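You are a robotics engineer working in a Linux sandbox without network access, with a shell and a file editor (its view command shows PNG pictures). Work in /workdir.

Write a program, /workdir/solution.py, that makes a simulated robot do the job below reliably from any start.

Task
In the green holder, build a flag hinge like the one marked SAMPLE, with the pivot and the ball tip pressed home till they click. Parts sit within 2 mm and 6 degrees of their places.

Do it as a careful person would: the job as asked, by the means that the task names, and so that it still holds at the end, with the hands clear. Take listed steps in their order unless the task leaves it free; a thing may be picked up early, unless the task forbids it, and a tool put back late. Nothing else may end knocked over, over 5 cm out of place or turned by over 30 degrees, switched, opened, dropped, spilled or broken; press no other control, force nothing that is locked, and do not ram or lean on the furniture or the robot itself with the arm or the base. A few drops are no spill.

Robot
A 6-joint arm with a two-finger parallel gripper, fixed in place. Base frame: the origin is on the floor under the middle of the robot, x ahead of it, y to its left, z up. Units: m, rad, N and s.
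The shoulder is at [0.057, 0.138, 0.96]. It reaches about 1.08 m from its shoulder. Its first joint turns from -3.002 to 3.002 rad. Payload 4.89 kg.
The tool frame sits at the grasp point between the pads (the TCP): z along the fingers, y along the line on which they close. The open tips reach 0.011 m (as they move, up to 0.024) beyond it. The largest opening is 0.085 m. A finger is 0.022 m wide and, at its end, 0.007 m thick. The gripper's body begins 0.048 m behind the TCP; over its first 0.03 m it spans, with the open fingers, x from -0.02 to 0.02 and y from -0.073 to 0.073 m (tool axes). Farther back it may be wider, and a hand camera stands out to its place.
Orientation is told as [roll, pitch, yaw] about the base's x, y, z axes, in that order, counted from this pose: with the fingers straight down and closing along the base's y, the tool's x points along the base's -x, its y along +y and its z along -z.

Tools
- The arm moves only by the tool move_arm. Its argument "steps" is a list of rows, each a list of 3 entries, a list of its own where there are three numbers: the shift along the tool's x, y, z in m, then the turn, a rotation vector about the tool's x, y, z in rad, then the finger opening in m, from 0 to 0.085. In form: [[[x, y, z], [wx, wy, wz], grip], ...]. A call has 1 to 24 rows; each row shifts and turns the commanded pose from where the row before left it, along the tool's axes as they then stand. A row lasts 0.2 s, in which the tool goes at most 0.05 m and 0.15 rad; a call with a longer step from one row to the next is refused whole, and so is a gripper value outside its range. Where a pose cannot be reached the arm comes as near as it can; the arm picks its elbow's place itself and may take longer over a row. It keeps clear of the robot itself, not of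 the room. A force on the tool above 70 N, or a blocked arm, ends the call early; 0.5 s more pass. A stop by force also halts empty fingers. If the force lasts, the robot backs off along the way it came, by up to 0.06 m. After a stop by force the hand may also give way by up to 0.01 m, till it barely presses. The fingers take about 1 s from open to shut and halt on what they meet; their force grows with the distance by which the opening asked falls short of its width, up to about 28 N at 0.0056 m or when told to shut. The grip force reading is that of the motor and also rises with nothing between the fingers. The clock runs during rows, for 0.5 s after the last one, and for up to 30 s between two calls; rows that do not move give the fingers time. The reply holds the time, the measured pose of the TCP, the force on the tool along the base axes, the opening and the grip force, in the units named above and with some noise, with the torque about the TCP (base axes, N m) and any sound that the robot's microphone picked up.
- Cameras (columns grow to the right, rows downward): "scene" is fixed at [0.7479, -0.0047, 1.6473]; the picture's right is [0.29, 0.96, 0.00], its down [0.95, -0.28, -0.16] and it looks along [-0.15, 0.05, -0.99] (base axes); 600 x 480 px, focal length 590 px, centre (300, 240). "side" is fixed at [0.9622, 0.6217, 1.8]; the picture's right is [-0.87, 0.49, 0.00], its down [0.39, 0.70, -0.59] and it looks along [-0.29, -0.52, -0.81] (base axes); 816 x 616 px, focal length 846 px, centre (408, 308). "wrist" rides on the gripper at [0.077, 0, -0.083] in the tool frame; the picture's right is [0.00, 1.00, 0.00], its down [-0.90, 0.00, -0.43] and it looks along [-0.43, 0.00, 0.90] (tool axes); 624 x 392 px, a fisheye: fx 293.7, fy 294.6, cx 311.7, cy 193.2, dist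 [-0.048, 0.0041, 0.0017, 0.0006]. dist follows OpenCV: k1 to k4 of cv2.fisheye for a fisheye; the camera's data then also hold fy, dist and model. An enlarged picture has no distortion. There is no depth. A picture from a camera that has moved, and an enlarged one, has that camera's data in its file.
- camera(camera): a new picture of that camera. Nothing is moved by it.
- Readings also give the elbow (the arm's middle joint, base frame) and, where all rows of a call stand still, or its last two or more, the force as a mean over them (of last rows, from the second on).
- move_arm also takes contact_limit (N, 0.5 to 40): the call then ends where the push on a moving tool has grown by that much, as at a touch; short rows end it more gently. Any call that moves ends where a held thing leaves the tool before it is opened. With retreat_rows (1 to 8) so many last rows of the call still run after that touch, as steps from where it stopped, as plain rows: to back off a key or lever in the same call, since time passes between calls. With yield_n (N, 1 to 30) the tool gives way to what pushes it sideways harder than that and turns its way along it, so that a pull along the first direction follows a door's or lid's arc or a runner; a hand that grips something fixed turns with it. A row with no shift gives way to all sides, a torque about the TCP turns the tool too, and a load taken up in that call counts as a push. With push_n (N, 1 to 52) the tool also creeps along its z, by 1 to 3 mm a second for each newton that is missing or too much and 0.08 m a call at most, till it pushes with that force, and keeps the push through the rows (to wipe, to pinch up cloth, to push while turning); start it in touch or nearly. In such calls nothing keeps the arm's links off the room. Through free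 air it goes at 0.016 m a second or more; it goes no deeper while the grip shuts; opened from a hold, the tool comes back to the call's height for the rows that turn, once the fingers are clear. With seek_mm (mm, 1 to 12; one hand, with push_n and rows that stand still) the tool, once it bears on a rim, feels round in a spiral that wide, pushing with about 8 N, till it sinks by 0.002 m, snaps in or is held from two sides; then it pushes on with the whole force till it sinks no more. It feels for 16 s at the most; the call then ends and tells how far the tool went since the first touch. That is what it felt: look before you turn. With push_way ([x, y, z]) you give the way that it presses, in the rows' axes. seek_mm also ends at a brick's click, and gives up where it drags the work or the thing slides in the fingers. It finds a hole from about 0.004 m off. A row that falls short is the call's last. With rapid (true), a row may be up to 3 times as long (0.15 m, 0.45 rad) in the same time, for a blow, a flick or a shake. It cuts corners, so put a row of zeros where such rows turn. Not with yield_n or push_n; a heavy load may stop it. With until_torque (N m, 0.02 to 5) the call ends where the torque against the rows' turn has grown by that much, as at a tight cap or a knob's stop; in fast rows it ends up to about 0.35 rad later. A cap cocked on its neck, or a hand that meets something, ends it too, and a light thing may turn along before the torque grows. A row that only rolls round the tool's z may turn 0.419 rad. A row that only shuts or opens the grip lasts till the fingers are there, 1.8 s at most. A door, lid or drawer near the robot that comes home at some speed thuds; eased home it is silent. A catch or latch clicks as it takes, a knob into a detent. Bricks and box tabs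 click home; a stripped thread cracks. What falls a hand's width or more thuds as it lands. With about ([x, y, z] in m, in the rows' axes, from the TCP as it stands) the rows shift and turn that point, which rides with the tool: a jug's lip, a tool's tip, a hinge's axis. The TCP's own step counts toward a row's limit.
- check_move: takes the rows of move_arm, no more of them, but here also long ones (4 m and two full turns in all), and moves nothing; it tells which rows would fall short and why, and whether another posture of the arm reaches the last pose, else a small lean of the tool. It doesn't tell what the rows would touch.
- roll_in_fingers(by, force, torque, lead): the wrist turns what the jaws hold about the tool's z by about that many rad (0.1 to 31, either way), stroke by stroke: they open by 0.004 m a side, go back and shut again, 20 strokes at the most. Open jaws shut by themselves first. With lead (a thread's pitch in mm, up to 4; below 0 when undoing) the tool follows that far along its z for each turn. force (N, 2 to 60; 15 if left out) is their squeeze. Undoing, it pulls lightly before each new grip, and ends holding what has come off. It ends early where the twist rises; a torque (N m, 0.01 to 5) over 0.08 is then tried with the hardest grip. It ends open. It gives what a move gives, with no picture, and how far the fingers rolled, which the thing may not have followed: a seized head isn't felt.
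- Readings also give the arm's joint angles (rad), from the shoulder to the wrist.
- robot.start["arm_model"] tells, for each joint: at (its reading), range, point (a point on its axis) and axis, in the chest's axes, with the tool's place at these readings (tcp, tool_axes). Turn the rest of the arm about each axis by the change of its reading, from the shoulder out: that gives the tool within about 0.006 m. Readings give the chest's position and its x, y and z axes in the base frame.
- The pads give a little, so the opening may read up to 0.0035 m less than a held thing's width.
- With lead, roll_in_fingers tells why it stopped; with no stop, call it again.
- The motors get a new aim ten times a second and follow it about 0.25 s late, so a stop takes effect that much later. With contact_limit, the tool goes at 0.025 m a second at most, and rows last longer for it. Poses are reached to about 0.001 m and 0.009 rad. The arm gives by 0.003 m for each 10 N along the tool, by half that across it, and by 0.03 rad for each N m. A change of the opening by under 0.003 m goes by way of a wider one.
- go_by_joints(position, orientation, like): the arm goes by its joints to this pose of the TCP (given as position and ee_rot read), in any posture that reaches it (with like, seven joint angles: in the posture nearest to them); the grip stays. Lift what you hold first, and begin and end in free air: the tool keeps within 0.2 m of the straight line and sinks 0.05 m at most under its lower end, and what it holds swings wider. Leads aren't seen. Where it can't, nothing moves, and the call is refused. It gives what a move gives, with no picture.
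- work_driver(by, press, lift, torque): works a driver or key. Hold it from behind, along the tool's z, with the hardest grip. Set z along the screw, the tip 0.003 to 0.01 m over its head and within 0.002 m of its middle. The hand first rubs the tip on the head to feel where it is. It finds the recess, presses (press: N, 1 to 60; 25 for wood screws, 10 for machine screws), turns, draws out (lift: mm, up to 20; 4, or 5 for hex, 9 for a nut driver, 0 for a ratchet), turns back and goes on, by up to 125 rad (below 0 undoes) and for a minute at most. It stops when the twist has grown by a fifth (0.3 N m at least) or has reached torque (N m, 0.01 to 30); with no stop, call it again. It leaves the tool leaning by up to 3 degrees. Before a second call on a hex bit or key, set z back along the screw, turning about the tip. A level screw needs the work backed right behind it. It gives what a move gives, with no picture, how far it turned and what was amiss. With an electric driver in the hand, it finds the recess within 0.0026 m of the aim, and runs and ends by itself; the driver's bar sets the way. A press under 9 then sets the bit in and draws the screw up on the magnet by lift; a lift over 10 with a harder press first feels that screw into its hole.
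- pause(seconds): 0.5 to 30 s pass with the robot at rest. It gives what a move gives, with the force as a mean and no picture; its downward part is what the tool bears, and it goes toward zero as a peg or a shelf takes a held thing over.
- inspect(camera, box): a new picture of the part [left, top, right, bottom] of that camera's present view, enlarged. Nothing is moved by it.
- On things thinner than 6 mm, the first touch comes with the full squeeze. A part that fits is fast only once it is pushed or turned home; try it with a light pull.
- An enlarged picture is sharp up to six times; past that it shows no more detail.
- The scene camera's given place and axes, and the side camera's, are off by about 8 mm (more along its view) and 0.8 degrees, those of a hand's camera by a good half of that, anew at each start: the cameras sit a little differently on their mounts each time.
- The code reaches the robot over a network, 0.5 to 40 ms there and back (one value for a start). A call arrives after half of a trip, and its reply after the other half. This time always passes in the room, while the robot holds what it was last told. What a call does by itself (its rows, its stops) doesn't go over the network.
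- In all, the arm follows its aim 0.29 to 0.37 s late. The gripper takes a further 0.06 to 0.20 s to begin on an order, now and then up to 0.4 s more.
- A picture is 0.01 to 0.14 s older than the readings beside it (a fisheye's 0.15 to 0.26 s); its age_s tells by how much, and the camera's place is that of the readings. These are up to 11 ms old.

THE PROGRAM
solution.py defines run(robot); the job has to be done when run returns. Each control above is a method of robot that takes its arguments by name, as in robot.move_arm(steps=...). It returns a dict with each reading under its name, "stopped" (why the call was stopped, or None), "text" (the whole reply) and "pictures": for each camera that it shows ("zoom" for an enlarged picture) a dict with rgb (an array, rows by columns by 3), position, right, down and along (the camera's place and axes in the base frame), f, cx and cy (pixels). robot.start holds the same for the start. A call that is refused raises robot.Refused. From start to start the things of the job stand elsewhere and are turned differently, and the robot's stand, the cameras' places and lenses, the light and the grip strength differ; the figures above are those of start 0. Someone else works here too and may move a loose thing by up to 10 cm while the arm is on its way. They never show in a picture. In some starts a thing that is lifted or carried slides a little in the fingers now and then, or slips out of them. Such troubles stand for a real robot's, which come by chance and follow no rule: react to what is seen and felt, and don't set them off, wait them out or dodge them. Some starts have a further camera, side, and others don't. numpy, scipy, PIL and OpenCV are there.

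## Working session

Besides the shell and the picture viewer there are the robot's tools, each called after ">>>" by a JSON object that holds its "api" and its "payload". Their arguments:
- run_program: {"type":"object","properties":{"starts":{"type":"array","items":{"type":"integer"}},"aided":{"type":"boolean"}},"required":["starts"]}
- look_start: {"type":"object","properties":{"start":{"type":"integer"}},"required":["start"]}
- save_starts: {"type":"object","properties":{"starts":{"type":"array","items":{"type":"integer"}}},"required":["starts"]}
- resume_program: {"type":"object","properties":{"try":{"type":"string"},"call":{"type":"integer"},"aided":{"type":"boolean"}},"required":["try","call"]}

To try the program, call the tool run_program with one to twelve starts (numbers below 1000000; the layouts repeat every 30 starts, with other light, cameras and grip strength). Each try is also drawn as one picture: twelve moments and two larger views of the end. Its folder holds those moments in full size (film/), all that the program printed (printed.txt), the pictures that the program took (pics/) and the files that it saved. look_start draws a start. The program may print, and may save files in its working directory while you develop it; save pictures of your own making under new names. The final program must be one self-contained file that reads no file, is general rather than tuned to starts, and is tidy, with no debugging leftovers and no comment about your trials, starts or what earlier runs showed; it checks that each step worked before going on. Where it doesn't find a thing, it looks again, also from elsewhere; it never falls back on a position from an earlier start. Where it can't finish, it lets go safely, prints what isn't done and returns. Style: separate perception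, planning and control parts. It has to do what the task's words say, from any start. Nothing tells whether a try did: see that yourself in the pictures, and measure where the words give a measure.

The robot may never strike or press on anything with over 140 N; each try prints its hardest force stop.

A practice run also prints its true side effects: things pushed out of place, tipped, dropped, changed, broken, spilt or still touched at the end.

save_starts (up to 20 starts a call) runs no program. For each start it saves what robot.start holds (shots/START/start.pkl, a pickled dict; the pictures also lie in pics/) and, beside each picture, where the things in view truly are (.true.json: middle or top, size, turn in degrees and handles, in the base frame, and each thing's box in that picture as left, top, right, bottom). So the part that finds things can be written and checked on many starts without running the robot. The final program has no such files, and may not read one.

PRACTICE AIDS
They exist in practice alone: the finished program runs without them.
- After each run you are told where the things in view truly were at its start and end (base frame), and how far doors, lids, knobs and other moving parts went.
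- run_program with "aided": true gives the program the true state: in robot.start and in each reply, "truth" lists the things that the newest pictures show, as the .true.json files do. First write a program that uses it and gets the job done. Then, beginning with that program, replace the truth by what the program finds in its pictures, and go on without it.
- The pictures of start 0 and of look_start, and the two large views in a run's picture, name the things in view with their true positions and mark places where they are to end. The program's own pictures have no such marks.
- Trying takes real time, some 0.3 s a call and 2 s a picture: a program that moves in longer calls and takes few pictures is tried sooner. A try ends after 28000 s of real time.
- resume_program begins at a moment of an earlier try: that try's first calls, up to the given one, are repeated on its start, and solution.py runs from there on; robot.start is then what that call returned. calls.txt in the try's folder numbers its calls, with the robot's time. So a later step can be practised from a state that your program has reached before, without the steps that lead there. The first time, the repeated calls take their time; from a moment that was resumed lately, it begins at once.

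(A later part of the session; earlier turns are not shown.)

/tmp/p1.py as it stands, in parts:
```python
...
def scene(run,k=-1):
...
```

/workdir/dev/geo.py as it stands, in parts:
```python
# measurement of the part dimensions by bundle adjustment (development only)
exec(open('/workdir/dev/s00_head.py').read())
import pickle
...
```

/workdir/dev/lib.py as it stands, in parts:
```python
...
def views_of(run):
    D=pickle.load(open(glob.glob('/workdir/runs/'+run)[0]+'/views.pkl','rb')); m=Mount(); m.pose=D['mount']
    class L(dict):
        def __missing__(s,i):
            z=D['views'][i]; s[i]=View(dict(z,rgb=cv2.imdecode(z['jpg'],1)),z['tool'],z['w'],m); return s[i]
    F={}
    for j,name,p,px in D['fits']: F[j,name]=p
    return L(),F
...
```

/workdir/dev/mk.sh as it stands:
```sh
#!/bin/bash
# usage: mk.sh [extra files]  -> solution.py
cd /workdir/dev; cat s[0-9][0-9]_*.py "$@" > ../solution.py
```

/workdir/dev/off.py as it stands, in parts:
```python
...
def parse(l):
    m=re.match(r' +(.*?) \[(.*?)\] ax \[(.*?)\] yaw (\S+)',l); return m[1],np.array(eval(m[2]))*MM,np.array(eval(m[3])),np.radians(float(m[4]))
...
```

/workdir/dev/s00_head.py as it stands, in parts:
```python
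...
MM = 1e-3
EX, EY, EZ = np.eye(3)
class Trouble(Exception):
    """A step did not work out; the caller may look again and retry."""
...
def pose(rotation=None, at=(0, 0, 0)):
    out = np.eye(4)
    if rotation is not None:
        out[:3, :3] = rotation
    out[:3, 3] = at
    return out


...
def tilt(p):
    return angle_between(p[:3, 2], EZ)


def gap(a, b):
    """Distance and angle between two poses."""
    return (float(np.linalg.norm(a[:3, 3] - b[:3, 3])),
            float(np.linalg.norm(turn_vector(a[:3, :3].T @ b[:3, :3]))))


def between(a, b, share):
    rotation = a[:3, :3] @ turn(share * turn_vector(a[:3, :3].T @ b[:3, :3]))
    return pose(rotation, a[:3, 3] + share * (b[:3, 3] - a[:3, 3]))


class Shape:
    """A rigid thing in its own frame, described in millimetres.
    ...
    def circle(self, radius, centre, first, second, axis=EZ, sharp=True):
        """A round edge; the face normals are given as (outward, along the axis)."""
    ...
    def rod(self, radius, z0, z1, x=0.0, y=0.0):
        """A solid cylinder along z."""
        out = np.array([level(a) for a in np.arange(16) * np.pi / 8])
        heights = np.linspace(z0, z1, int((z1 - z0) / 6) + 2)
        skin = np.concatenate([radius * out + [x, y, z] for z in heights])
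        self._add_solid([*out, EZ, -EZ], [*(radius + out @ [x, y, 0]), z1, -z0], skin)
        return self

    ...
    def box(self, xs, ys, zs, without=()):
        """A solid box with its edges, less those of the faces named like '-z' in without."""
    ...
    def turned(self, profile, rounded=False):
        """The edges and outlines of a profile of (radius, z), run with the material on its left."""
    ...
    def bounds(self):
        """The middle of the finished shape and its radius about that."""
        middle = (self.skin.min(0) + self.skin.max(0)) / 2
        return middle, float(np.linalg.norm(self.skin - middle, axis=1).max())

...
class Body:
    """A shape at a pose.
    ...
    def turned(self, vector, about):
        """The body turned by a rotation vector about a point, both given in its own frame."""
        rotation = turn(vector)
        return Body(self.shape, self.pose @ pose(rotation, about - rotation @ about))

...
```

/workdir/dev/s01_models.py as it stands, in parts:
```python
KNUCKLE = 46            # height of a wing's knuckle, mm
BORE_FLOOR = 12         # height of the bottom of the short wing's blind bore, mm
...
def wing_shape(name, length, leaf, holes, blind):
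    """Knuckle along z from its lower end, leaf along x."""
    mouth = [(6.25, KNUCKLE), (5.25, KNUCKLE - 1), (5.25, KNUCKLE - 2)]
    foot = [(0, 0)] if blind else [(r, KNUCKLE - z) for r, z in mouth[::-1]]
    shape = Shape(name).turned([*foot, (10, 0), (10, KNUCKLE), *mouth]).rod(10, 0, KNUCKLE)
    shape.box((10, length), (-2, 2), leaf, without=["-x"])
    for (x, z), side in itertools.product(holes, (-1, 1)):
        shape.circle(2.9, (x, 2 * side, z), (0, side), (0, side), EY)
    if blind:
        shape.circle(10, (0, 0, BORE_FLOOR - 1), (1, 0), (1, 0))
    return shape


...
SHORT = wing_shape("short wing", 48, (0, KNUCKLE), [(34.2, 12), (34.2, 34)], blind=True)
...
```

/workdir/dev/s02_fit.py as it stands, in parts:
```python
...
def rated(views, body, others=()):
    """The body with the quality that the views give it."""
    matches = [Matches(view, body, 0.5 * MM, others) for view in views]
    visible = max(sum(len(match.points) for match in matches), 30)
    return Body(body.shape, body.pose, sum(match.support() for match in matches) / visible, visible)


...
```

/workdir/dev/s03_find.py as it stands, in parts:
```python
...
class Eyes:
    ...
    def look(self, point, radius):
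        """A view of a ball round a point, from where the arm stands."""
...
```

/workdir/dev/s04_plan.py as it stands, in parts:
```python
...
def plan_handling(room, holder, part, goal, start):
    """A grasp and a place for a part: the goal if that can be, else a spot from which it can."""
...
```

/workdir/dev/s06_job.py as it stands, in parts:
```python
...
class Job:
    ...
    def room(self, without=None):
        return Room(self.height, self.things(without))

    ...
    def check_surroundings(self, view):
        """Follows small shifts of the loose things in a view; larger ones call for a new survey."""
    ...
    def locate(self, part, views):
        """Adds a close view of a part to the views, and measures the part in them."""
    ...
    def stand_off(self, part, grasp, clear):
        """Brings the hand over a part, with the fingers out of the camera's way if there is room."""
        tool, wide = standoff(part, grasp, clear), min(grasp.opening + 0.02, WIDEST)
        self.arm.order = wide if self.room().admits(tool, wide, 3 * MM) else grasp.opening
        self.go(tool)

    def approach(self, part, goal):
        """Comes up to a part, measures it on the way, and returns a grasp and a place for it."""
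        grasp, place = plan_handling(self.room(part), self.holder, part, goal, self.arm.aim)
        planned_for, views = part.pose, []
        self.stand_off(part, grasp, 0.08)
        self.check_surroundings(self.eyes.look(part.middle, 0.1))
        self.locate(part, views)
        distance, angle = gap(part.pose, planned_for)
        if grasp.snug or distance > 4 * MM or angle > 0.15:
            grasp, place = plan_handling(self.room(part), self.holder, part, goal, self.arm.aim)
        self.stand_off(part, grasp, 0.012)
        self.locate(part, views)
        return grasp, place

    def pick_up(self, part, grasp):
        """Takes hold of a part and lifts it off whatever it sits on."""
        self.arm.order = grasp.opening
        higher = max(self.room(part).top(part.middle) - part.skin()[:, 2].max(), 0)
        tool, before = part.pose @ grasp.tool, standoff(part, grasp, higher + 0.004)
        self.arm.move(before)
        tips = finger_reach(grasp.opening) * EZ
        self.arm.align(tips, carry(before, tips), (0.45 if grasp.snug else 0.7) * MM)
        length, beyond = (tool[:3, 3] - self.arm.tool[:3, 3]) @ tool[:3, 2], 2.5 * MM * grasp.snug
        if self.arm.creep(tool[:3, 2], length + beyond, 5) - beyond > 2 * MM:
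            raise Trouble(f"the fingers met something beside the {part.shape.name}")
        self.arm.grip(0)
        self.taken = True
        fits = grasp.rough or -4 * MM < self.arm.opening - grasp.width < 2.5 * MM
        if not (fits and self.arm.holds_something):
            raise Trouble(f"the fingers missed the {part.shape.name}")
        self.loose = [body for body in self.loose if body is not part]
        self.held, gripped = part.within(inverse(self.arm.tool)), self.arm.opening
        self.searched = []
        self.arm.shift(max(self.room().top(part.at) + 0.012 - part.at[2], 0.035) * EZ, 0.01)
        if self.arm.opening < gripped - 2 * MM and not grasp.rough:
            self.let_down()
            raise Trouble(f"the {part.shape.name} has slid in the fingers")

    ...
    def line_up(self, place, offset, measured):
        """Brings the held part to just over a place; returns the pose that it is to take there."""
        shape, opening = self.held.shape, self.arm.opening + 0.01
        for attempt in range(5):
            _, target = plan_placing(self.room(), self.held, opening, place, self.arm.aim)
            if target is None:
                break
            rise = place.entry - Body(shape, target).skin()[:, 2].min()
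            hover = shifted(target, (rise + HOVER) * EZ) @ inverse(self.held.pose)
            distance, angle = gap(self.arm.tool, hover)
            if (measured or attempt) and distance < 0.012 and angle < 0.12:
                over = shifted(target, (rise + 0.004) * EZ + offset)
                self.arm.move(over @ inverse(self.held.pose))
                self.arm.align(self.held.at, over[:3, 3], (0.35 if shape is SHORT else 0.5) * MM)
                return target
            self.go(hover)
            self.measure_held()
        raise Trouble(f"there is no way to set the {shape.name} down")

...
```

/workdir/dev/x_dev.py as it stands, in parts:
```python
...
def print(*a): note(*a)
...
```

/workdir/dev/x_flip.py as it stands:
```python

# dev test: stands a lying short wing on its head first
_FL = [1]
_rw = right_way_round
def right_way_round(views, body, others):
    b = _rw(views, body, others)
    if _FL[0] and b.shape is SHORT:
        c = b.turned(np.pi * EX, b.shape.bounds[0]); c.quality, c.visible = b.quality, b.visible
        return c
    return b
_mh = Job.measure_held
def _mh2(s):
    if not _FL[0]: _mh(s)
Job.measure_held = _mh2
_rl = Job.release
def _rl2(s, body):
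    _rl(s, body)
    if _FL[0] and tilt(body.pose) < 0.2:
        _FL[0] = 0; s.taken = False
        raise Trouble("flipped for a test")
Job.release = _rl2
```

```bash
cd /workdir/dev; cat /tmp/f1.py; cat lib.py; cat s02_fit.py; ls /workdir | head -50; ls /workdir/tries 2>/dev/null | tail -30
```

```text
exec(open('/tmp/p1.py').read().split("if __name__")[0])
ims=[]
for rn in ('028_start154','028_start152','027_start124','027_start122'):
    V,F=views_of(rn); B=scene(rn,0); others=[b for b in B if b.shape is not SHORT]
    p=Body(SHORT,F[14,'short wing'])
    if p.pose[0,2]>0: p=p.turned(np.pi*EX,SHORT.bounds[0])
    for vs in ([8,9,10,11,12],[13],[14],[15],[14,15]):
        W=[V[i] for i in vs]; a=refit(W,p,others); b=a.turned(np.pi*EX,SHORT.bounds[0]); b=rated(W,b,others)
        print(rn,vs,'mouth to robot',round(a.quality,2),a.visible,round(a.evidence),' away',round(b.quality,2),b.visible,round(b.evidence))
    if rn[:3]=='028':
        ims+=[crop(V[14],p.middle,0.04),crop(V[14],p.middle,0.04,[p],others=others),crop(V[15],p.middle,0.04)]
sheet(ims,3,scale=0.85)
import glob,pickle,time,sys,json,re
for _f in sorted(glob.glob('/workdir/dev/s[0-9][0-9]_*.py')): exec(compile(open(_f).read(),_f,'exec'))
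np.set_printoptions(suppress=True,linewidth=170,precision=3)
def draw(v,bodies,k=1,others=()):
    im=cv2.resize(v.rgb,None,fx=k,fy=k,interpolation=cv2.INTER_CUBIC)
    for b in bodies:
        for u in v.outline(b,others)[1]: cv2.circle(im,tuple(np.round(((u+.5)*k-.5)*16).astype(int).tolist()),14,(255,0,0),-1,cv2.LINE_AA,4)
    return im
def sheet(ims,cols,name='/workdir/pics/a.png',scale=1):
    ims=list(ims)
    while len(ims)%cols: ims.append(ims[0]*0)
    M=np.vstack([np.hstack(ims[i:i+cols]) for i in range(0,len(ims),cols)]); cv2.imwrite(name,cv2.resize(M,None,fx=scale,fy=scale,interpolation=cv2.INTER_AREA)[...,::-1])
def show(b): return f"{b.shape.name} {np.round(b.at*1e3,2)} axis {np.round(b.pose[:3,2],3)} yaw {np.degrees(heading(b.pose[:3,0])):.1f} q {b.quality:.2f}"
def views_of(run):
    D=pickle.load(open(glob.glob('/workdir/runs/'+run)[0]+'/views.pkl','rb')); m=Mount(); m.pose=D['mount']
    class L(dict):
        def __missing__(s,i):
            z=D['views'][i]; s[i]=View(dict(z,rgb=cv2.imdecode(z['jpg'],1)),z['tool'],z['w'],m); return s[i]
    F={}
    for j,name,p,px in D['fits']: F[j,name]=p
    return L(),F
def crop(v,point,half,bodies=(),out=470,others=()):
    u=v.project(np.array(point)); h=half*v.scale(point); k=out/(2*h)
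    im=cv2.warpAffine(v.rgb,np.array([[k,0,out/2-k*u[0]],[0,k,out/2-k*u[1]]]),(out,out),flags=cv2.INTER_CUBIC)
    for b in bodies:
        for p in v.outline(b,others)[1]: cv2.circle(im,tuple(np.round(((p-u)*k+out/2)*16).astype(int).tolist()),18,(255,0,0),-1,cv2.LINE_AA,4)
    return im

# ======================================================================================
# Perception: pictures, and fitting shapes to their edges
# ======================================================================================

NOMINAL_MOUNT = pose(frame([-0.4303, 0, 0.9027], EY), [0.0769, 0, -0.0829])
BINS = 8                # number of edge directions that are told apart
PICTURE_JITTER = 0.12 * MM


class Mount:
    """The wrist camera's pose in the tool frame; all its pictures share one."""

    def __init__(self):
        self.pose = NOMINAL_MOUNT.copy()


def gradients(rgb, blur):
    """Colour structure tensor (xx, xy, yy) and the strength that counts as an edge."""
    smooth = cv2.GaussianBlur(rgb.astype(np.float32), (0, 0), blur)
    gx, gy = (cv2.Sobel(smooth, cv2.CV_32F, *d, scale=0.125) for d in ((1, 0), (0, 1)))
    tensor = np.dstack([(gx * gx).mean(2), (gx * gy).mean(2), (gy * gy).mean(2)])
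    strength = np.sqrt(tensor[::3, ::3, 0] + tensor[::3, ::3, 2])
    return tensor, max(1.3, 2.2 * float(np.median(strength[strength > 0.01])))


def edge_maps(rgb, tolerance, valid=None):
    """For each edge direction, how near each pixel is to such an edge (0 to 255)."""
    tensor, floor = gradients(rgb, 0.8)
    xx, xy, yy = cv2.split(tensor)
    strength = np.sqrt(xx + yy)
    angle = 0.5 * np.arctan2(2 * xy, xx - yy)
    steps = [(16 * strength * f(angle)).astype(np.int16) for f in (np.cos, np.sin)]
    ridge = cv2.Canny(*steps, 16 * floor, 16 * floor, L2gradient=True) > 0
    ridge &= strength > 1.5 * cv2.GaussianBlur(strength, (0, 0), 4) - 6
    if valid is not None:
        ridge &= valid
    maps = np.zeros((BINS, *ridge.shape), np.uint8)
    for k in range(BINS):
        along = ridge & (np.abs(np.cos(angle - k * np.pi / BINS)) > np.cos(0.85 * np.pi / BINS))
        for edges, worth in ((along, 150), (along & (strength > 2.5 * floor), 255)):
            away = cv2.distanceTransform((~edges).astype(np.uint8), cv2.DIST_L2, 3)
            near = worth * np.clip(1 - (np.minimum(away, tolerance) / tolerance) ** 2, 0, 1)
            maps[k] = np.maximum(maps[k], near.astype(np.uint8))
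    return maps


def direction_bin(normals):
    return np.round(np.arctan2(normals[:, 1], normals[:, 0]) * BINS / np.pi).astype(int) % BINS


class View:
    """An undistorted picture from the wrist camera."""

    def __init__(self, picture, tool, opening, mount):
        self.rgb, self.f = picture["rgb"], picture["f"]
        self.centre = np.array([picture["cx"], picture["cy"]]) - 0.5
        self.size = np.array(self.rgb.shape[1::-1])
        self.tool, self.opening, self.mount = tool, opening, mount
        self.hand = hand(tool, opening)
        self.tensor, self.floor = gradients(self.rgb, 0.9)
        self._maps = {}

    @property
    def eye(self):
        return self.tool @ self.mount.pose

    def project(self, points):
        local = carry(inverse(self.eye), points)
        return self.f * local[..., :2] / np.maximum(local[..., 2:], 1e-3) + self.centre

    def inside(self, pixels, margin=2):
        return ((pixels > margin) & (pixels < self.size - 1 - margin)).all(axis=-1)

    def scale(self, point):
        """Pixels per metre at a point."""
        return self.f / max(carry(inverse(self.eye), point)[2], 1e-3)

    def unhidden(self, points, others):
        eye = self.eye[:3, 3]
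        seen = np.ones(len(points), bool)
        for other in (self.hand, *others):
            back = inverse(other.pose)
            shrink = -0.2 * MM if other is self.hand else 0.6 * MM
            seen &= ~other.shape.hides(carry(back, points), carry(back, eye), shrink)
        return seen

    def outline(self, body, others=()):
        """The body's visible edge points (own frame), their pixels and their picture normals."""
        eye = carry(inverse(body.pose), self.eye[:3, 3])
        points, tangents = body.shape.outline(eye)
        world = carry(body.pose, points)
        pixels = self.project(world)
        step = self.project(world + MM * tangents @ body.pose[:3, :3].T) - pixels
        keep = self.inside(pixels) & (np.linalg.norm(step, axis=1) > 0.2 * MM * self.scale(body.at))
        keep[keep] = ~body.shape.hides(points[keep], eye, 1.1 * MM)
        keep[keep] = self.unhidden(world[keep], others)
        return points[keep], pixels[keep], unit(step[keep])[:, ::-1] * [-1, 1]

    def edges_across(self, pixels, normals, reach):
        """Offsets and weights of the three best edges along each normal, within reach pixels."""
        steps = np.arange(-int(reach) - 1, int(reach) + 2)
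        grid = (pixels[:, None] + steps[:, None] * normals[:, None]).astype(np.float32)
        xx, xy, yy = cv2.split(cv2.remap(self.tensor, grid, None, cv2.INTER_LINEAR))
        nx, ny = normals[:, :1], normals[:, 1:]
        across = nx * nx * xx + 2 * nx * ny * xy + ny * ny * yy
        strength = np.sqrt(np.maximum(across - 3 * (xx + yy - across), 0))
        before, here, after = strength[:, :-2], strength[:, 1:-1], strength[:, 2:]
        peak = (here >= before) & (here > after) & (here > self.floor)
        offset = steps[1:-1] + 0.5 * (before - after) / np.minimum(before - 2 * here + after, -1e-6)
        weight = np.where(peak, np.minimum(here / (10 * self.floor), 1) ** 0.6, 0)
        best = np.argsort(-weight * np.exp(-(steps[1:-1] / reach) ** 2), axis=1)[:, :3]
        weight = np.take_along_axis(weight, best, 1)
        return np.where(weight > 0, np.take_along_axis(offset, best, 1), 0), weight

    def maps(self, point, tolerance):
        """Edge maps for things near a point, and the factor by which they are reduced."""
        scale = self.scale(point)
        factor = min(1.0, round(2.5 / (scale * MM), 1) or 0.1)
        key = factor, max(2, round(tolerance * scale * factor))
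        if key not in self._maps:
            small = cv2.resize(self.rgb, None, fx=factor, fy=factor, interpolation=cv2.INTER_AREA)
            self._maps[key] = edge_maps(small, key[1])
        return self._maps[key], factor

    def colours(self, points, others=()):
        """The colours at those of the points that are in view."""
        pixels = self.project(points)
        pixels = np.round(pixels[self.inside(pixels) & self.unhidden(points, others)]).astype(int)
        return self.rgb[pixels[:, 1], pixels[:, 0]].astype(float)


def shift_scores(views, body, shifts, others=(), tolerance=1.2 * MM):
    """For each shift of the body, the share of its outline that falls on edges; and its length."""
    total, visible = np.zeros(len(shifts)), 0
    for view in views:
        points, _, normals = view.outline(body, others)
        if len(points) < 8:
            continue
        pick = np.linspace(0, len(points) - 1, min(len(points), 140)).astype(int)
        maps, factor = view.maps(body.middle, tolerance)
        pixels = (view.project(carry(body.pose, points[pick]) + shifts[:, None]) + 0.5) * factor
        pixels = np.clip(pixels.astype(int), 0, np.array(maps.shape[:0:-1]) - 1)
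        hits = maps[direction_bin(normals[pick]), pixels[..., 1], pixels[..., 0]]
        total += len(points) * hits.mean(axis=1) / 255
        visible += len(points)
    return total / max(visible, 1), visible


def lattice(spans, step, axes=np.eye(3)):
    """Shifts on a grid that runs from -span to span along each of the axes (columns)."""
    ticks = [np.arange(-int(span / step), int(span / step) + 1) * step for span in spans]
    return np.stack(np.meshgrid(*ticks), -1).reshape(-1, 3) @ axes.T


def best_shift(views, body, shifts, others=()):
    scores, visible = shift_scores(views, body, shifts, others)
    best = int(np.argmax(scores - 2 * np.linalg.norm(shifts, axis=1)))
    return Body(body.shape, shifted(body.pose, shifts[best]), float(scores[best]), visible)


class Matches:
    """Edge points of a body in one view, with the picture's edges near them."""

    def __init__(self, view, body, reach, others=()):
        self.view = view
        self.points, self.pixels, self.normals = view.outline(body, others)
        self.scale = view.scale(body.middle)
        self.reach = max(2.5, reach * self.scale)
        self.offsets = self.weights = np.zeros((0, 3))
        if len(self.points):
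            self.offsets, self.weights = view.edges_across(self.pixels, self.normals, self.reach)

    def pull(self, where, jitter, sharpness):
        """Residuals (pixels), their weights, and their gradients by the points' places."""
        eye = self.view.eye
        world = carry(where, self.points)
        local = carry(inverse(eye), world)
        moved = self.view.project(world) + jitter * self.scale - self.pixels
        misses = (moved * self.normals).sum(axis=1)[:, None] - self.offsets
        spread = max(0.6, self.reach / sharpness)
        belief = self.weights * np.exp(-0.5 * (misses / spread) ** 2)
        total = belief.sum(axis=1) + 1e-12
        residuals = (belief * misses).sum(axis=1) / total
        weights = total / (total + 0.15) / (4 * spread ** 2)
        depthwise = -(self.normals * local[:, :2]).sum(axis=1) / local[:, 2]
        slopes = np.column_stack([self.normals, depthwise]) * (self.view.f / local[:, 2:])
        return world, residuals, weights, slopes @ eye[:3, :3].T

    def support(self):
        """How many of the points have an edge right at them."""
        close = np.abs(self.offsets) < max(1.2, 0.3 * MM * self.scale)
        return float(np.minimum((self.weights * close).max(axis=1, initial=0) * 2.5, 1).sum())


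class Doubt:
    """How far a body may be from its guessed pose: along and about three axes (columns).

    The axes meet at a point of the body (own frame), by default its middle.
    """

    def __init__(self, along, about, axes=np.eye(3), point=None):
        self.axes, self.point = axes, point
        self.weights = 1 / np.concatenate([np.broadcast_to(along, 3), np.broadcast_to(about, 3)]) ** 2

    def centre(self, body):
        return body.middle if self.point is None else carry(body.pose, self.point)


def adjust(matches, body, guess, doubt, jitters, mount=None, sharpness=(2, 2.5, 3, 4, 5)):
    """Gauss-Newton steps on the body's pose, each picture's small jitter and perhaps the mount."""
    size = 12 + jitters.size
    prior = np.concatenate([doubt.weights, [(8 * MM) ** -2] * 3, [0.015 ** -2] * 3,
                            [PICTURE_JITTER ** -2] * jitters.size])
    for sharp in sharpness:
        middle = doubt.centre(body)
        state = np.zeros(size)
        state[:3] = (middle - doubt.centre(guess)) @ doubt.axes
        state[3:6] = turn_vector(body.pose[:3, :3] @ guess.pose[:3, :3].T) @ doubt.axes
        state[12:] = jitters.ravel()
        if mount:
            error = inverse(NOMINAL_MOUNT) @ mount.pose
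            state[6:12] = [*error[:3, 3], *turn_vector(error[:3, :3])]
        normal, right = np.diag(prior), -prior * state
        for i, match in enumerate(matches):
            world, residuals, weights, slopes = match.pull(body.pose, jitters[i], sharp)
            jacobian = np.zeros((len(world), size))
            jacobian[:, :3] = slopes @ doubt.axes
            jacobian[:, 3:6] = np.cross(world - middle, slopes) @ doubt.axes
            jacobian[:, 12 + 2 * i:14 + 2 * i] = match.normals * match.scale
            if mount:
                eye = match.view.eye
                jacobian[:, 6:9] = -slopes @ eye[:3, :3]
                jacobian[:, 9:12] = -np.cross(world - eye[:3, 3], slopes) @ eye[:3, :3]
            normal += jacobian.T @ (jacobian * weights[:, None])
            right -= jacobian.T @ (weights * residuals)
        step = np.linalg.solve(normal, right)
        rotation = turn(doubt.axes @ step[3:6])
        body = Body(body.shape, pose(rotation @ body.pose[:3, :3],
                                     middle + rotation @ (body.at - middle) + doubt.axes @ step[:3]))
        jitters += step[12:].reshape(-1, 2)
        if mount:
            mount.pose = mount.pose @ pose(turn(step[9:12]), step[6:9])
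    return body


def rated(views, body, others=()):
    """The body with the quality that the views give it."""
    matches = [Matches(view, body, 0.5 * MM, others) for view in views]
    visible = max(sum(len(match.points) for match in matches), 30)
    return Body(body.shape, body.pose, sum(match.support() for match in matches) / visible, visible)


def fit(views, start, doubt, others=(), reaches=(2.0, 1.2, 0.7, 0.5), guess=None):
    """The pose near start at which the shape's outline lies best on the pictures' edges."""
    body, jitters = start, np.zeros((len(views), 2))
    for reach in reaches:
        matches = [Matches(view, body, reach * MM, others) for view in views]
        body = adjust(matches, body, guess or start, doubt, jitters)
    return rated(views, body, others)


def calibrate(views, holders, mount):
    """Sets the mount from the holder as fitted in each view alone; returns the holder."""
    guess = Body(HOLDER, pose(turn(EZ * heading(holders[0].pose[:3, 0])), holders[0].at))
    points = HOLDER.skin[::40]
    pixels = [view.project(carry(holder.pose, points)) for view, holder in zip(views, holders)]

    def misses(x):
        mount.pose = NOMINAL_MOUNT @ pose(turn(x[3:6]), x[:3])
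        world = carry(shifted(guess.pose @ pose(turn(EZ * x[9])), x[6:9]), points)
        return np.concatenate([(view.project(world) - seen).ravel() for view, seen in zip(views, pixels)]
                              + [x[:3] / (4 * MM), x[3:6] / 0.008])

    x = least_squares(misses, np.zeros(10)).x
    misses(x)
    holder = Body(HOLDER, shifted(guess.pose @ pose(turn(EZ * x[9])), x[6:9]))
    doubt, jitters = Doubt(20 * MM, (0.002, 0.002, 0.2)), np.zeros((len(views), 2))
    for reach in (1.2, 0.8, 0.6, 0.5):
        matches = [Matches(view, holder, reach * MM) for view in views]
        holder = adjust(matches, holder, guess, doubt, jitters, mount)
    return rated(views, holder)
__pycache__
dev
pics
runs
shots
solution.py
start0
```

```bash
cd /workdir/dev; ls ../runs | tail -40 | tr '\n' ' '; cat /tmp/p1.py | head -30; cat > /tmp/f2.py <<'E'
exec(open('/tmp/p1.py').read().split("if __name__")[0])
def mk(z):
    mouth = [(6.25, KNUCKLE), (5.25, KNUCKLE - 1), (5.25, KNUCKLE - 2)]
    shape = Shape('short wing').turned([(0,0), (10, 0), (10, KNUCKLE), *mouth]).rod(10, 0, KNUCKLE)
    shape.box((10, 48), (-2, 2), (0,KNUCKLE), without=["-x"])
    for (x, zz), side in itertools.product([(34.2, 12), (34.2, 34)], (-1, 1)):
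        shape.circle(2.9, (x, 2 * side, zz), (0, side), (0, side), EY)
    if z: shape.circle(10, (0, 0, z), (1, 0), (1, 0))
    return shape
for rn in ('028_start154','028_start152','027_start124','027_start122','027_start131','026_start92','026_start94','026_start101','026_start111'):
    try: V,F=views_of(rn); B=scene(rn,0)
    except Exception as e: print(rn,e); continue
    others=[b for b in B if b.shape is not SHORT]
    ks=sorted(k for k,n in F if n=='short wing')[:3]
    for k in ks:
        p=Body(SHORT,F[k,'short wing'])
        if tilt(p.pose)<0.6: continue
        row=[]
        for z in (0,11,11.5,12,12.5,13):
            S=mk(z); a=rated([V[k]],Body(S,p.pose),others); b=rated([V[k]],Body(S,p.pose).turned(np.pi*EX,S.bounds[0]),others)
            row.append(f"{z}: {a.evidence:.0f}/{b.evidence:.0f}")
        print(rn,k,np.round(p.pose[:3,2],2),'  '.join(row))
E
python /tmp/f2.py
```

```text
020_start41 021_start37 021_start55 022_start38 022_start47 022_start48 022_start57 023_start60 023_start61 023_start62 023_start63 023_start64 023_start65 023_start71 023_start72 023_start74 023_start81 024_start66 024_start79 024_start88 025_start0 026_start101 026_start111 026_start88 026_start92 026_start94 027_start120 027_start121 027_start122 027_start123 027_start124 027_start125 027_start126 027_start127 027_start128 027_start129 027_start130 027_start131 028_start152 028_start154 import sys; sys.path.insert(0,'/workdir/dev')
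exec(open('/workdir/dev/lib.py').read())
SH={s.name:s for s in (SHORT,LONG,WASHER,RACE,PIVOT,TIP,HOLDER,PARTS_BOARD,PEG_BOARD,SAMPLE)}
def scene(run,k=-1):
    L=open(f'/workdir/runs/{run}/log.txt').read().split('\n'); blocks=[]; cur=[]
    for l in L:
        m=re.match(r'^       ([a-z ]+) (\[.*?\]) ax (\[.*?\]) yaw (\S+) q',l)
        if m:
            z=unit(eval(m[3])); h=level(np.radians(float(m[4]))); x=np.cross(np.cross(EZ,h),z); x*=np.sign(x@h)
            cur.append(Body(SH[m[1]],pose(frame(z,x),np.array(eval(m[2]))*MM)))
        elif cur: blocks.append(cur); cur=[]
    return blocks[k]
if __name__=='__main__':
  for run,shape in (('018_start13',LONG),('018_start10',TIP)):
    B=scene(run); V,F=views_of(run); part=[b for b in B if b.shape is shape][0]
    ks=[k for k in F if k[1]==shape.name]; print(run,show(part)); 
    if shape is LONG: part.pose=F[max(ks)]
    print(part.pose)
    holder=B[0]; room=Room(holder.at[2]-0.008,[b for b in B if b is not part])
    leans = (0.25, 0.35, 0.45) if part.shape in WINGS else (0.6, 0.72, 0.84)
    g1=list(side_pinches(room, part, leans, [CORNER_HEIGHT[part.shape]]))
    length = part.shape.skin[:, 2].max() / MM
    g2=list(side_pinches(room, part, (0, -0.3, 0.3), length * np.array([0.5, 0.3, 0.7])))
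    g3=list(clasps(part)) if shape in WINGS else []
    for g in (g1,g2,g3):
        print(len(g),sum(reachable(part.pose@x.tool) for x in g),sum(np.isfinite(ease(room,part.pose@x.tool,x.opening,-0.06*(part.pose@x.tool)[:3,2],part.skin()[:,2].min()+MM)) for x in g))
    i=max(ks)[0]; sheet([draw(V[j],[part]) for j in (i-2,i-1,i)],3,name=f'/workdir/pics/{shape.name[:4]}.png',scale=.7)
028_start154 13 [-0.99  0.1   0.02] 0: 136/149  11: 125/137  11.5: 137/138  12: 141/138  12.5: 142/138  13: 139/138
028_start154 14 [ 0.99 -0.1   0.  ] 0: 71/60  11: 59/49  11.5: 59/69  12: 59/55  12.5: 59/69  13: 59/49
028_start154 15 [ 0.99 -0.1   0.  ] 0: 91/100  11: 84/114  11.5: 85/114  12: 84/108  12.5: 84/103  13: 84/99
028_start152 13 [-1.   -0.01  0.  ] 0: 121/126  11: 114/116  11.5: 116/116  12: 114/116  12.5: 119/116  13: 111/116
028_start152 14 [1.   0.01 0.  ] 0: 117/111  11: 107/103  11.5: 107/119  12: 107/120  12.5: 107/101  13: 107/101
028_start152 15 [1.   0.01 0.  ] 0: 143/176  11: 137/182  11.5: 137/184  12: 137/186  12.5: 136/187  13: 137/182
027_start124 13 [-1.   0.1 -0. ] 0: 155/139  11: 159/130  11.5: 158/130  12: 159/130  12.5: 157/130  13: 154/130
027_start124 14 [-0.99  0.1  -0.  ] 0: 163/140  11: 177/133  11.5: 178/133  12: 178/133  12.5: 168/133  13: 158/133
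027_start124 15 [-0.99  0.1  -0.  ] 0: 173/144  11: 184/136  11.5: 187/137  12: 186/136  12.5: 182/137  13: 168/137
027_start122 13 [-1.   -0.01 -0.  ] 0: 148/131  11: 151/121  11.5: 150/121  12: 149/121  12.5: 154/121  13: 153/121
027_start122 14 [-1.   -0.01 -0.  ] 0: 165/143  11: 175/135  11.5: 177/135  12: 181/135  12.5: 179/135  13: 161/134
027_start122 15 [-1.   -0.01 -0.  ] 0: 166/136  11: 176/128  11.5: 179/129  12: 179/129  12.5: 179/128  13: 167/128
026_start92 13 [-1.   -0.01 -0.  ] 0: 170/159  11: 171/152  11.5: 171/153  12: 173/153  12.5: 169/152  13: 166/152
026_start92 14 [-1.   -0.01 -0.  ] 0: 140/118  11: 151/110  11.5: 153/110  12: 157/111  12.5: 152/111  13: 140/111
026_start92 15 [-1.   -0.01 -0.  ] 0: 152/134  11: 166/128  11.5: 166/127  12: 153/128  12.5: 151/127  13: 150/126
026_start94 13 [-0.99  0.1  -0.  ] 0: 144/133  11: 145/126  11.5: 144/126  12: 145/126  12.5: 146/126  13: 145/126
026_start94 14 [-0.99  0.1   0.  ] 0: 170/149  11: 172/143  11.5: 184/142  12: 186/142  12.5: 185/142  13: 172/142
026_start94 15 [-0.99  0.1   0.  ] 0: 165/141  11: 177/132  11.5: 177/132  12: 181/132  12.5: 179/132  13: 162/134
026_start111 13 [ 0.05 -0.96  0.27] 0: 173/143  11: 186/134  11.5: 180/134  12: 178/135  12.5: 179/136  13: 170/136
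026_start111 14 [ 0.05 -0.96  0.27] 0: 186/150  11: 202/142  11.5: 200/143  12: 201/143  12.5: 189/142  13: 181/143
026_start111 15 [ 0.05 -0.96  0.27] 0: 198/160  11: 209/151  11.5: 211/152  12: 210/151  12.5: 200/152  13: 192/151
```

```bash
cd /workdir/dev; grep -h "leant" ../runs/028_*/log.txt | head -5 | cut -c1-420; grep -l "leant" ../runs/*/log.txt; cat sum.sh lg.sh; python - <<'E'
import re
p='s06_job.py'; s=open(p).read()
old=s[s.index("    def approach(self, part, goal):"):s.index("    def pick_up(self, part, grasp):")]
new='''    def approach(self, part, goal):
        """Comes up to a part, measures it on the way, and returns a grasp and a place for it.

        The handling is planned anew whenever the part proves to lie otherwise than it was planned for.
        """
        def plan():
            return *plan_handling(self.room(part), self.holder, part, goal, self.arm.aim), part.pose

        views = []
        grasp, place, planned_for = plan()
        self.stand_off(part, grasp, 0.08)
        self.check_surroundings(self.eyes.look(part.middle, 0.1))
        self.locate(part, views)
        holds_good = not grasp.snug and is_near(part.pose, planned_for, 4 * MM, 0.15)
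        for _ in range(3):
            if not holds_good:
                grasp, place, planned_for = plan()
            self.stand_off(part, grasp, 0.012)
            self.locate(part, views)
            holds_good = is_near(part.pose, planned_for, 8 * MM, 0.3)
            if holds_good:
                return grasp, place
        raise Trouble(f"it is not clear how the {part.shape.name} lies")

'''
s=s.replace(old,new)
old='''            distance, angle = gap(self.arm.tool, hover)
            if (measured or attempt) and distance < 0.012 and angle < 0.12:
'''
new='''            if (measured or attempt) and is_near(self.arm.tool, hover, 0.012, 0.12):
'''
assert old in s; s=s.replace(old,new)
open(p,'w').write(s)
p='s00_head.py'; s=open(p).read()
old='''def between(a, b, share):'''
new='''def is_near(a, b, distance, angle):
    return all(np.less(gap(a, b), (distance, angle)))


def between(a, b, share):'''
s=s.replace(old,new); open(p,'w').write(s)
p='s01_models.py'; s=open(p).read()
s=s.replace("(0, 0, BORE_FLOOR - 1)","(0, 0, BORE_FLOOR)"); open(p,'w').write(s)
E
```

```text
   #36 t114.5 [24]  p[559.9, -44.8, 920.5] F[-0.8, 0.3, -0.1] w0.0253 g0.2 stopped in row 24: the arm was blocked; the commanded pose is now the measured one {'the wrist leant on something, up to 35 N': '', 'stopped in row 24': 'the arm was blocked; the commanded pose is now the measured one'}
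   #94 t315.4 [24]  p[619.4, 231.8, 920.0] F[-1.3, 0.4, -1.0] w0.0255 g0.1 stopped in row 12: the arm was blocked (hand on something outside); the commanded pose is now the measured one {'the wrist leant on something, up to 103 N': '', 'hardest press of base, trunk or arm so far': '102 N', 'stopped in row 12': 'the arm was blocked (hand on something outside); the commanded pose is now the measured one'}
   #124 t438.5 [24]  p[619.3, 227.7, 913.8] F[-0.1, -0.1, -0.1] w0.0256 g0.0 stopped in row 12: the arm was blocked (hand on something outside); the commanded pose is now the measured one {'the wrist leant on something, up to 76 N': '', 'hardest press of base, trunk or arm so far': '102 N', 'stopped in row 12': 'the arm was blocked (hand on something outside); the commanded pose is now the measured one'}
   #148 t530.2 [24]  p[653.1, 256.7, 920.1] F[0.3, 0.0, 0.1] w0.0256 g0.0 stopped in row 11: the arm was blocked (hand on something outside); the commanded pose is now the measured one {'the wrist leant on something, up to 77 N': '', 'hardest press of base, trunk or arm so far': '102 N', 'stopped in row 11': 'the arm was blocked (hand on something outside); the commanded pose is now the measured one'}
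   #178 t660.1 [24]  p[598.3, 254.0, 930.7] F[0.4, 0.0, 0.8] w0.0258 g0.0 stopped in row 19: the arm was blocked (forearm on something outside); the commanded pose is now the measured one {'the wrist leant on something, up to 64 N': '', 'hardest press of base, trunk or arm so far': '102 N', 'stopped in row 19': 'the arm was blocked (forearm on something outside); the commanded pose is now the measured one'}
../runs/024_start88/log.txt
../runs/028_start152/log.txt
../runs/028_start154/log.txt
#!/bin/bash
# usage: sum.sh RUNPREFIX  -> troubles and doubtful fits of each start
for d in /workdir/runs/$1_start*; do echo "== ${d##*/}: $(grep -c '^   #' $d/log.txt) calls, $(grep -o "heard': '[a-z, ]*" $d/log.txt | cut -c10- | tr '\n' ' ')"
grep -E "^DROP|^!!|^Trace|plan bench|^> press_home|^> swing|NONE| q 0\.[0-5].*moved|moved.*[^0-9]([5-9]|[1-9][0-9])\.[0-9][],]" $d/log.txt | sed -E 's/ ax \[[^]]*\]//; s/^ +//' | cut -c1-140; done
#!/bin/bash
# usage: lg.sh RUN [from-pattern]  -> condensed log without the moves
cat /workdir/runs/$1/log.txt | grep -vE "^   #[0-9]+ view" | grep -E "^[>!<]|heard|stopped|      (plan|held|mount)|^      (fit|  ?[a-z])|^[a-z]" | cut -c1-190
```

```bash
cd /workdir/dev; python - <<'E'
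s=open('x_flip.py').read()
s=s.replace("if _FL[0] and b.shape is SHORT:","if _FL[0] and b.shape is SHORT and b.pose[0, 2] < 0:")
open('x_flip.py','w').write(s)
E
./mk.sh x_dev.py x_flip.py; python -c "import ast;ast.parse(open('/workdir/solution.py').read())"
```

```text
(no output)
```

>>> {"api": "run_program", "payload": {"starts": [182,184]}}

```text
start 182: the program ran to its end; ended at 746 s after 329 calls; force stops 0; side effects: none; picture: runs/029_start182/film.png
truly, at the start (base frame, m): short hinge wing middle [0.654, -0.136, 0.757], turned 91.0 degrees; brass washer middle [0.752, 0.095, 0.771], turned -126.0 degrees; black ball race middle [0.725, 0.057, 0.774], turned -126.0 degrees; brass washer middle [0.698, 0.02, 0.771], turned -126.0 degrees; long hinge wing middle [0.783, -0.311, 0.772], turned 45.0 degrees; stepped pivot middle [0.785, 0.057, 0.812], turned -126.0 degrees; ball tip middle [0.747, 0.004, 0.775], turned -126.0 degrees; parts board middle [0.736, -0.166, 0.768], turned -114.0 degrees
truly, at the end (base frame, m): short hinge wing middle [0.86, -0.034, 0.781], turned -90.0 degrees; brass washer middle [0.861, -0.015, 0.805], turned -128.0 degrees; black ball race middle [0.861, -0.015, 0.811], turned -128.0 degrees; brass washer middle [0.86, -0.015, 0.816], turned -124.0 degrees; long hinge wing middle [0.861, 0.019, 0.84], turned 90.0 degrees; stepped pivot middle [0.86, -0.015, 0.823], turned -139.0 degrees; ball tip middle [0.86, -0.015, 0.88], turned -118.0 degrees; parts board middle [0.742, 0.044, 0.772], turned -126.0 degrees; parts board middle [0.736, -0.166, 0.768], turned -114.0 degrees; raking hook middle [1.24, 0.129, 0.937], turned -87.0 degrees
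truly, parts that move: press ram slides from 0 (shut) to 86 (open) mm: -0 at the start, -0 to -0 on the way, -0 at the end; hinge's free leaf turns from 178 (shut) to 0 (open) degrees: -0 at the start, -0 to -0 on the way, -0 at the end; hinge's free leaf turns from 178 (shut) to 0 (open) degrees: -0 at the start, -0 to -0 on the way, -0 at the end; hinge's free leaf turns from 178 (shut) to 0 (open) degrees: -0 at the start, -0 to -0 on the way, -0 at the end
The hinge is built.

start 184: the program ran to its end; ended at 728 s after 304 calls; force stops 0; side effects: none; picture: runs/029_start184/film.png
truly, at the start (base frame, m): short hinge wing middle [0.638, -0.283, 0.757], turned 84.0 degrees; brass washer middle [0.78, 0.153, 0.771], turned -53.0 degrees; black ball race middle [0.808, 0.116, 0.774], turned -53.0 degrees; brass washer middle [0.835, 0.08, 0.771], turned -53.0 degrees; long hinge wing middle [0.839, -0.279, 0.772], turned 82.0 degrees; stepped pivot middle [0.826, 0.174, 0.812], turned -53.0 degrees; ball tip middle [0.865, 0.122, 0.775], turned -53.0 degrees; parts board middle [0.825, 0.13, 0.772], turned -53.0 degrees
truly, at the end (base frame, m): short hinge wing middle [0.81, -0.084, 0.781], turned -90.0 degrees; brass washer middle [0.81, -0.065, 0.805], turned -75.0 degrees; black ball race middle [0.81, -0.065, 0.811], turned -75.0 degrees; brass washer middle [0.81, -0.065, 0.816], turned -63.0 degrees; long hinge wing middle [0.811, -0.031, 0.84], turned 89.0 degrees; stepped pivot middle [0.81, -0.065, 0.823], turned -73.0 degrees; ball tip middle [0.81, -0.065, 0.88], turned -76.0 degrees; parts board middle [0.825, 0.13, 0.772], turned -53.0 degrees; parts board middle [0.715, -0.259, 0.768], turned -90.0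 degrees; raking hook middle [1.19, 0.079, 0.937], turned -87.0 degrees
truly, parts that move: press ram slides from 0 (shut) to 86 (open) mm: -0 at the start, -0 to -0 on the way, -0 at the end; hinge's free leaf turns from 178 (shut) to 0 (open) degrees: -0 at the start, -0 to -0 on the way, -0 at the end
The hinge is built.
```

```bash
cd /workdir/dev; ./sum.sh 029; ./lg.sh 029_start182 | head -90
```

```text
== 029_start182: 329 calls, snap snap 
plan bench cost 2.00 snug True tool z [-0.26, 0.38, -0.89] y [-0.0, 0.92, 0.39] 5.7s
plan bench cost 2.67 snug True tool z [-0.44, 0.26, -0.86] y [-0.01, 0.96, 0.3] 5.3s
!! flipped for a test
plan bench cost 1.10 snug False tool z [-0.16, -0.5, -0.85] y [0.95, -0.32, 0.01] 2.7s
!! the short wing had to be laid in the open first
find_over [24, 25] NONE short wing [866.6, -11.4, 756.4] yaw -88.7 q 0.28 moved [6.4, 4.0, -1.3] 23deg
plan bench cost 0.00 snug False tool z [-0.01, -0.01, -1.0] y [0.66, 0.75, -0.02] 12.4s
plan bench cost 2.29 snug True tool z [-0.19, -0.5, -0.85] y [-0.91, -0.24, 0.34] 4.1s
plan bench cost 2.67 snug True tool z [-0.15, -0.49, -0.86] y [-0.92, -0.25, 0.3] 3.3s
== 029_start184: 304 calls, snap snap 
plan bench cost 1.78 snug True tool z [-0.39, 0.39, -0.83] y [0.09, 0.92, 0.39] 4.8s
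plan bench cost 2.00 snug True tool z [-0.4, 0.35, -0.84] y [0.1, 0.93, 0.34] 4.0s
!! flipped for a test
plan bench cost 1.10 snug False tool z [-0.16, -0.5, -0.85] y [-0.95, 0.31, -0.0] 1.5s
find_again [24]  short wing [662.8, -446.1, 787.0] yaw 72.6 q 0.68 moved [-0.9, -2.8, -7.2] 2deg
plan bench cost 1.10 snug False tool z [-0.16, -0.49, -0.86] y [-0.96, 0.3, 0.01] 1.0s
!! the short wing had to be laid in the open first
find_over [27, 28] NONE short wing [815.3, -60.6, 754.8] yaw -89.0 q 0.28 moved [5.1, 4.8, -1.5] 22deg
plan bench cost 1.78 snug True tool z [-0.41, -0.38, -0.83] y [0.91, -0.12, -0.39] 3.3s
plan bench cost 2.67 snug True tool z [-0.37, -0.39, -0.85] y [0.93, -0.13, -0.34] 4.5s
> take_bearings
> clear_hand
> find_holder
< find_holder 3s
> calibrate holder [856.8, -18.1, 761.7] ax [-0.0, 0.005, 1.0] yaw -89.3 q 0.51
      mount [1.66 3.54 3.44] [0.18 0.06 0.64] holder [860.2, -15.4, 757.7] ax [-0.001, 0.001, 1.0] yaw -90.0 q 0.65
< calibrate 6s
> take_stock
> search
       holder [860.2, -15.4, 757.7] ax [-0.001, 0.001, 1.0] yaw -90.0 q 0.65
       sample [982.2, -139.1, 747.7] ax [0.019, -0.008, 1.0] yaw -89.2 q 0.66
       parts board [743.1, 44.0, 749.8] ax [-0.003, -0.002, 1.0] yaw -125.9 q 0.90
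       peg board [743.8, -207.7, 749.5] ax [-0.001, -0.003, 1.0] yaw -114.2 q 0.93
       long wing [758.5, -336.1, 750.5] ax [0.037, 0.043, 0.998] yaw 45.1 q 0.83
       short wing [631.3, -154.8, 761.6] ax [1.0, 0.007, -0.014] yaw 90.5 q 0.88
       pivot [785.3, 57.2, 760.5] ax [-0.003, -0.005, 1.0] yaw -125.9 q 0.73
       ball race [725.0, 57.2, 770.5] ax [0.0, -0.001, 1.0] yaw -124.0 q 0.89
       washer [752.2, 94.4, 770.6] ax [-0.001, -0.0, 1.0] yaw -113.0 q 0.95
       washer [698.1, 19.9, 770.5] ax [-0.0, -0.0, 1.0] yaw -111.8 q 0.91
       ball tip [747.2, 4.0, 760.5] ax [-0.0, 0.001, 1.0] yaw -127.3 q 0.71
< search 28s
< take_stock 29s
< take_bearings 39s
> add_next
> approach short wing [631.3, -154.8, 761.6] ax [1.0, 0.007, -0.014] yaw 90.5 q 0.88
      plan bench cost 2.00 snug True tool z [-0.26, 0.38, -0.89] y [-0.0, 0.92, 0.39] 5.7s
> stand_off short wing [631.3, -154.8, 761.6] ax [1.0, 0.007, -0.014] yaw 90.5 q 0.88
> check_surroundings
      plan bench cost 2.67 snug True tool z [-0.44, 0.26, -0.86] y [-0.01, 0.96, 0.3] 5.3s
> stand_off short wing [631.0, -154.5, 759.0] ax [1.0, 0.01, -0.001] yaw 90.6 q 0.88
< approach 17s
> pick_up short wing [630.9, -154.7, 759.3] ax [1.0, 0.01, -0.001] yaw 90.6 q 0.88
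> set_down
> line_up
> release short wing [835.5, -393.8, 749.7] ax [0.0, 0.0, 1.0] yaw 75.0 q 0.00
!! flipped for a test
> take_bearings
> clear_hand
> take_stock
> search
       holder [860.2, -15.4, 757.7] ax [-0.001, 0.001, 1.0] yaw -90.0 q 0.65
       sample [982.2, -139.1, 747.7] ax [0.019, -0.008, 1.0] yaw -89.2 q 0.66
       parts board [743.0, 43.8, 749.8] ax [-0.001, -0.0, 1.0] yaw -125.9 q 0.88
       peg board [743.7, -208.0, 749.5] ax [-0.002, -0.002, 1.0] yaw -114.2 q 0.86
       long wing [758.4, -335.9, 751.2] ax [0.037, 0.044, 0.998] yaw 45.1 q 0.85
       short wing [833.9, -393.3, 796.2] ax [0.01, -0.002, -1.0] yaw 71.2 q 0.73
       pivot [785.8, 56.6, 760.2] ax [-0.008, -0.002, 1.0] yaw -126.2 q 0.70
       ball race [724.9, 57.1, 770.5] ax [-0.0, -0.001, 1.0] yaw -124.2 q 0.91
       washer [698.0, 19.7, 770.5] ax [0.0, -0.001, 1.0] yaw -112.1 q 0.93
       washer [752.2, 94.1, 770.2] ax [-0.001, 0.0, 1.0] yaw -130.4 q 0.92
       ball tip [747.2, 3.8, 760.3] ax [-0.001, 0.0, 1.0] yaw -125.9 q 0.72
< search 27s
< take_stock 28s
< take_bearings 28s
> add_next
> approach short wing [833.9, -393.3, 796.2] ax [0.01, -0.002, -1.0] yaw 71.2 q 0.73
      plan bench cost 1.10 snug False tool z [-0.16, -0.5, -0.85] y [0.95, -0.32, 0.01] 2.7s
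> stand_off short wing [833.9, -393.3, 796.2] ax [0.01, -0.002, -1.0] yaw 71.2 q 0.73
> check_surroundings
< check_surroundings 4s
> stand_off short wing [833.5, -393.8, 794.7] ax [0.001, 0.003, -1.0] yaw 71.4 q 0.73
< approach 12s
> pick_up short wing [833.4, -393.5, 795.2] ax [0.001, 0.003, -1.0] yaw 71.4 q 0.73
> put_aside
> let_down
> release short wing [824.8, -391.7, 764.1] ax [0.707, 0.707, 0.001] yaw 167.9 q 0.73
!! the short wing had to be laid in the open first
> take_bearings
> clear_hand
> review
< review 9s
> take_stock
> search
       holder [860.2, -15.4, 757.7] ax [-0.001, 0.001, 1.0] yaw -90.0 q 0.65
       sample [982.2, -139.1, 747.7] ax [0.019, -0.008, 1.0] yaw -89.2 q 0.66
       parts board [742.9, 43.9, 749.6] ax [-0.003, -0.002, 1.0] yaw -125.9 q 0.90
       peg board [743.6, -207.7, 749.8] ax [-0.001, -0.003, 1.0] yaw -114.2 q 0.93
       long wing [758.2, -335.9, 751.2] ax [0.037, 0.044, 0.998] yaw 45.1 q 0.80
       short wing [808.9, -382.6, 761.3] ax [0.661, 0.75, -0.015] yaw 138.7 q 0.80
       pivot [785.2, 56.7, 760.2] ax [-0.002, -0.0, 1.0] yaw -125.8 q 0.73
       ball race [724.8, 57.0, 770.1] ax [0.0, -0.001, 1.0] yaw -124.0 q 0.89
       washer [752.0, 94.3, 770.3] ax [-0.0, -0.001, 1.0] yaw -113.1 q 0.95
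       washer [698.0, 19.8, 770.1] ax [0.0, -0.0, 1.0] yaw -112.0 q 0.91
       ball tip [747.1, 3.9, 760.1] ax [-0.0, 0.0, 1.0] yaw -128.1 q 0.70
< search 32s
< take_stock 33s
< take_bearings 42s
> add_next
> approach short wing [808.9, -382.6, 761.3] ax [0.661, 0.75, -0.015] yaw 138.7 q 0.80
      plan bench cost 0.00 snug False tool z [-0.01, -0.01, -1.0] y [0.66, 0.75, -0.02] 12.4s
```

View /workdir/runs/029_start182/film.png

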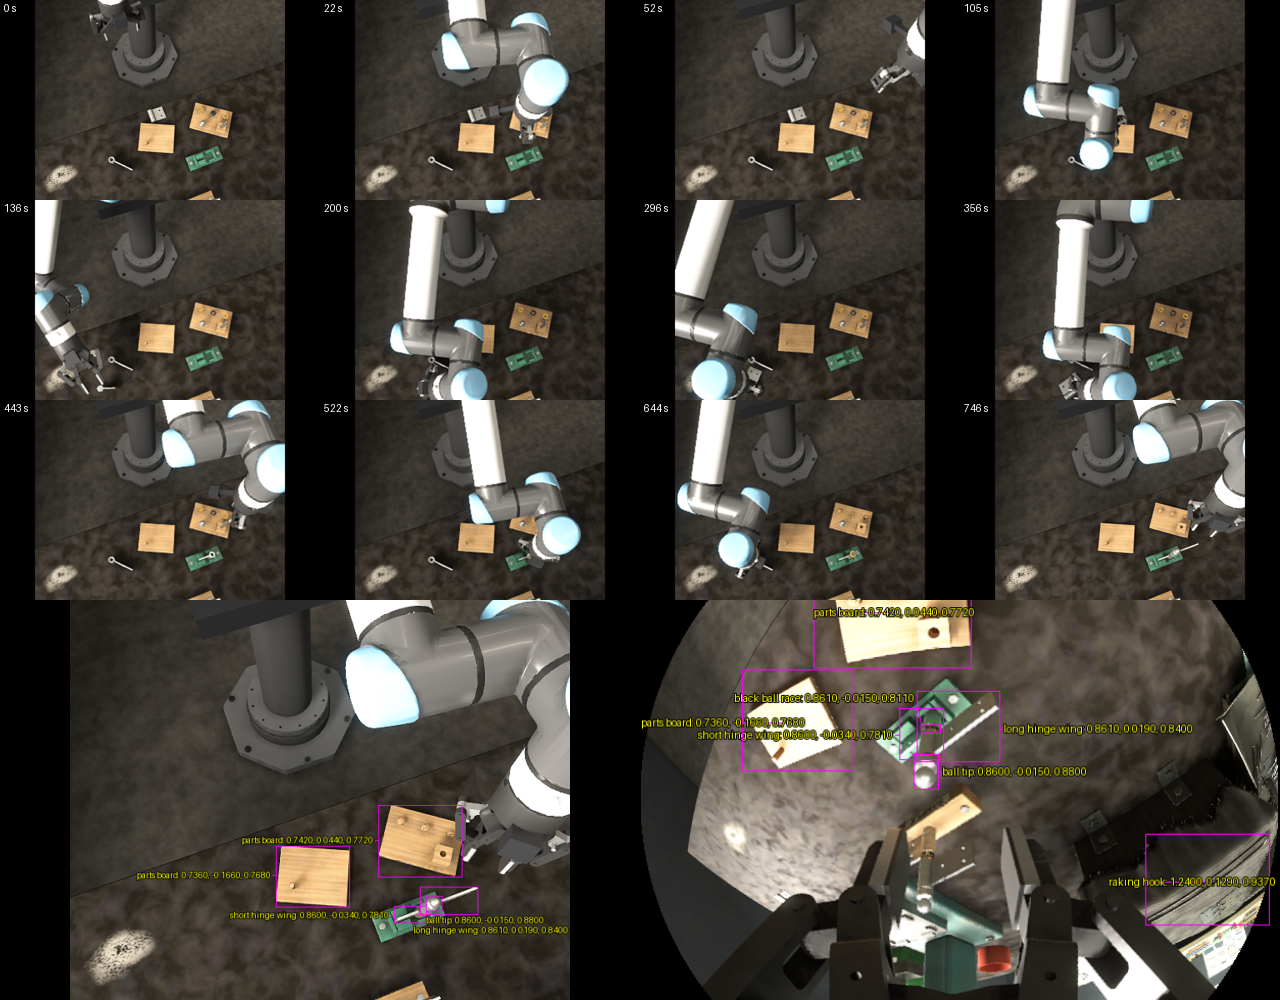

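```bash
cd /workdir/dev; ./mk.sh x_dev.py; df -h /workdir | tail -1
```

```text
/dev/vda        252G  8.0G   74G  10% /
```

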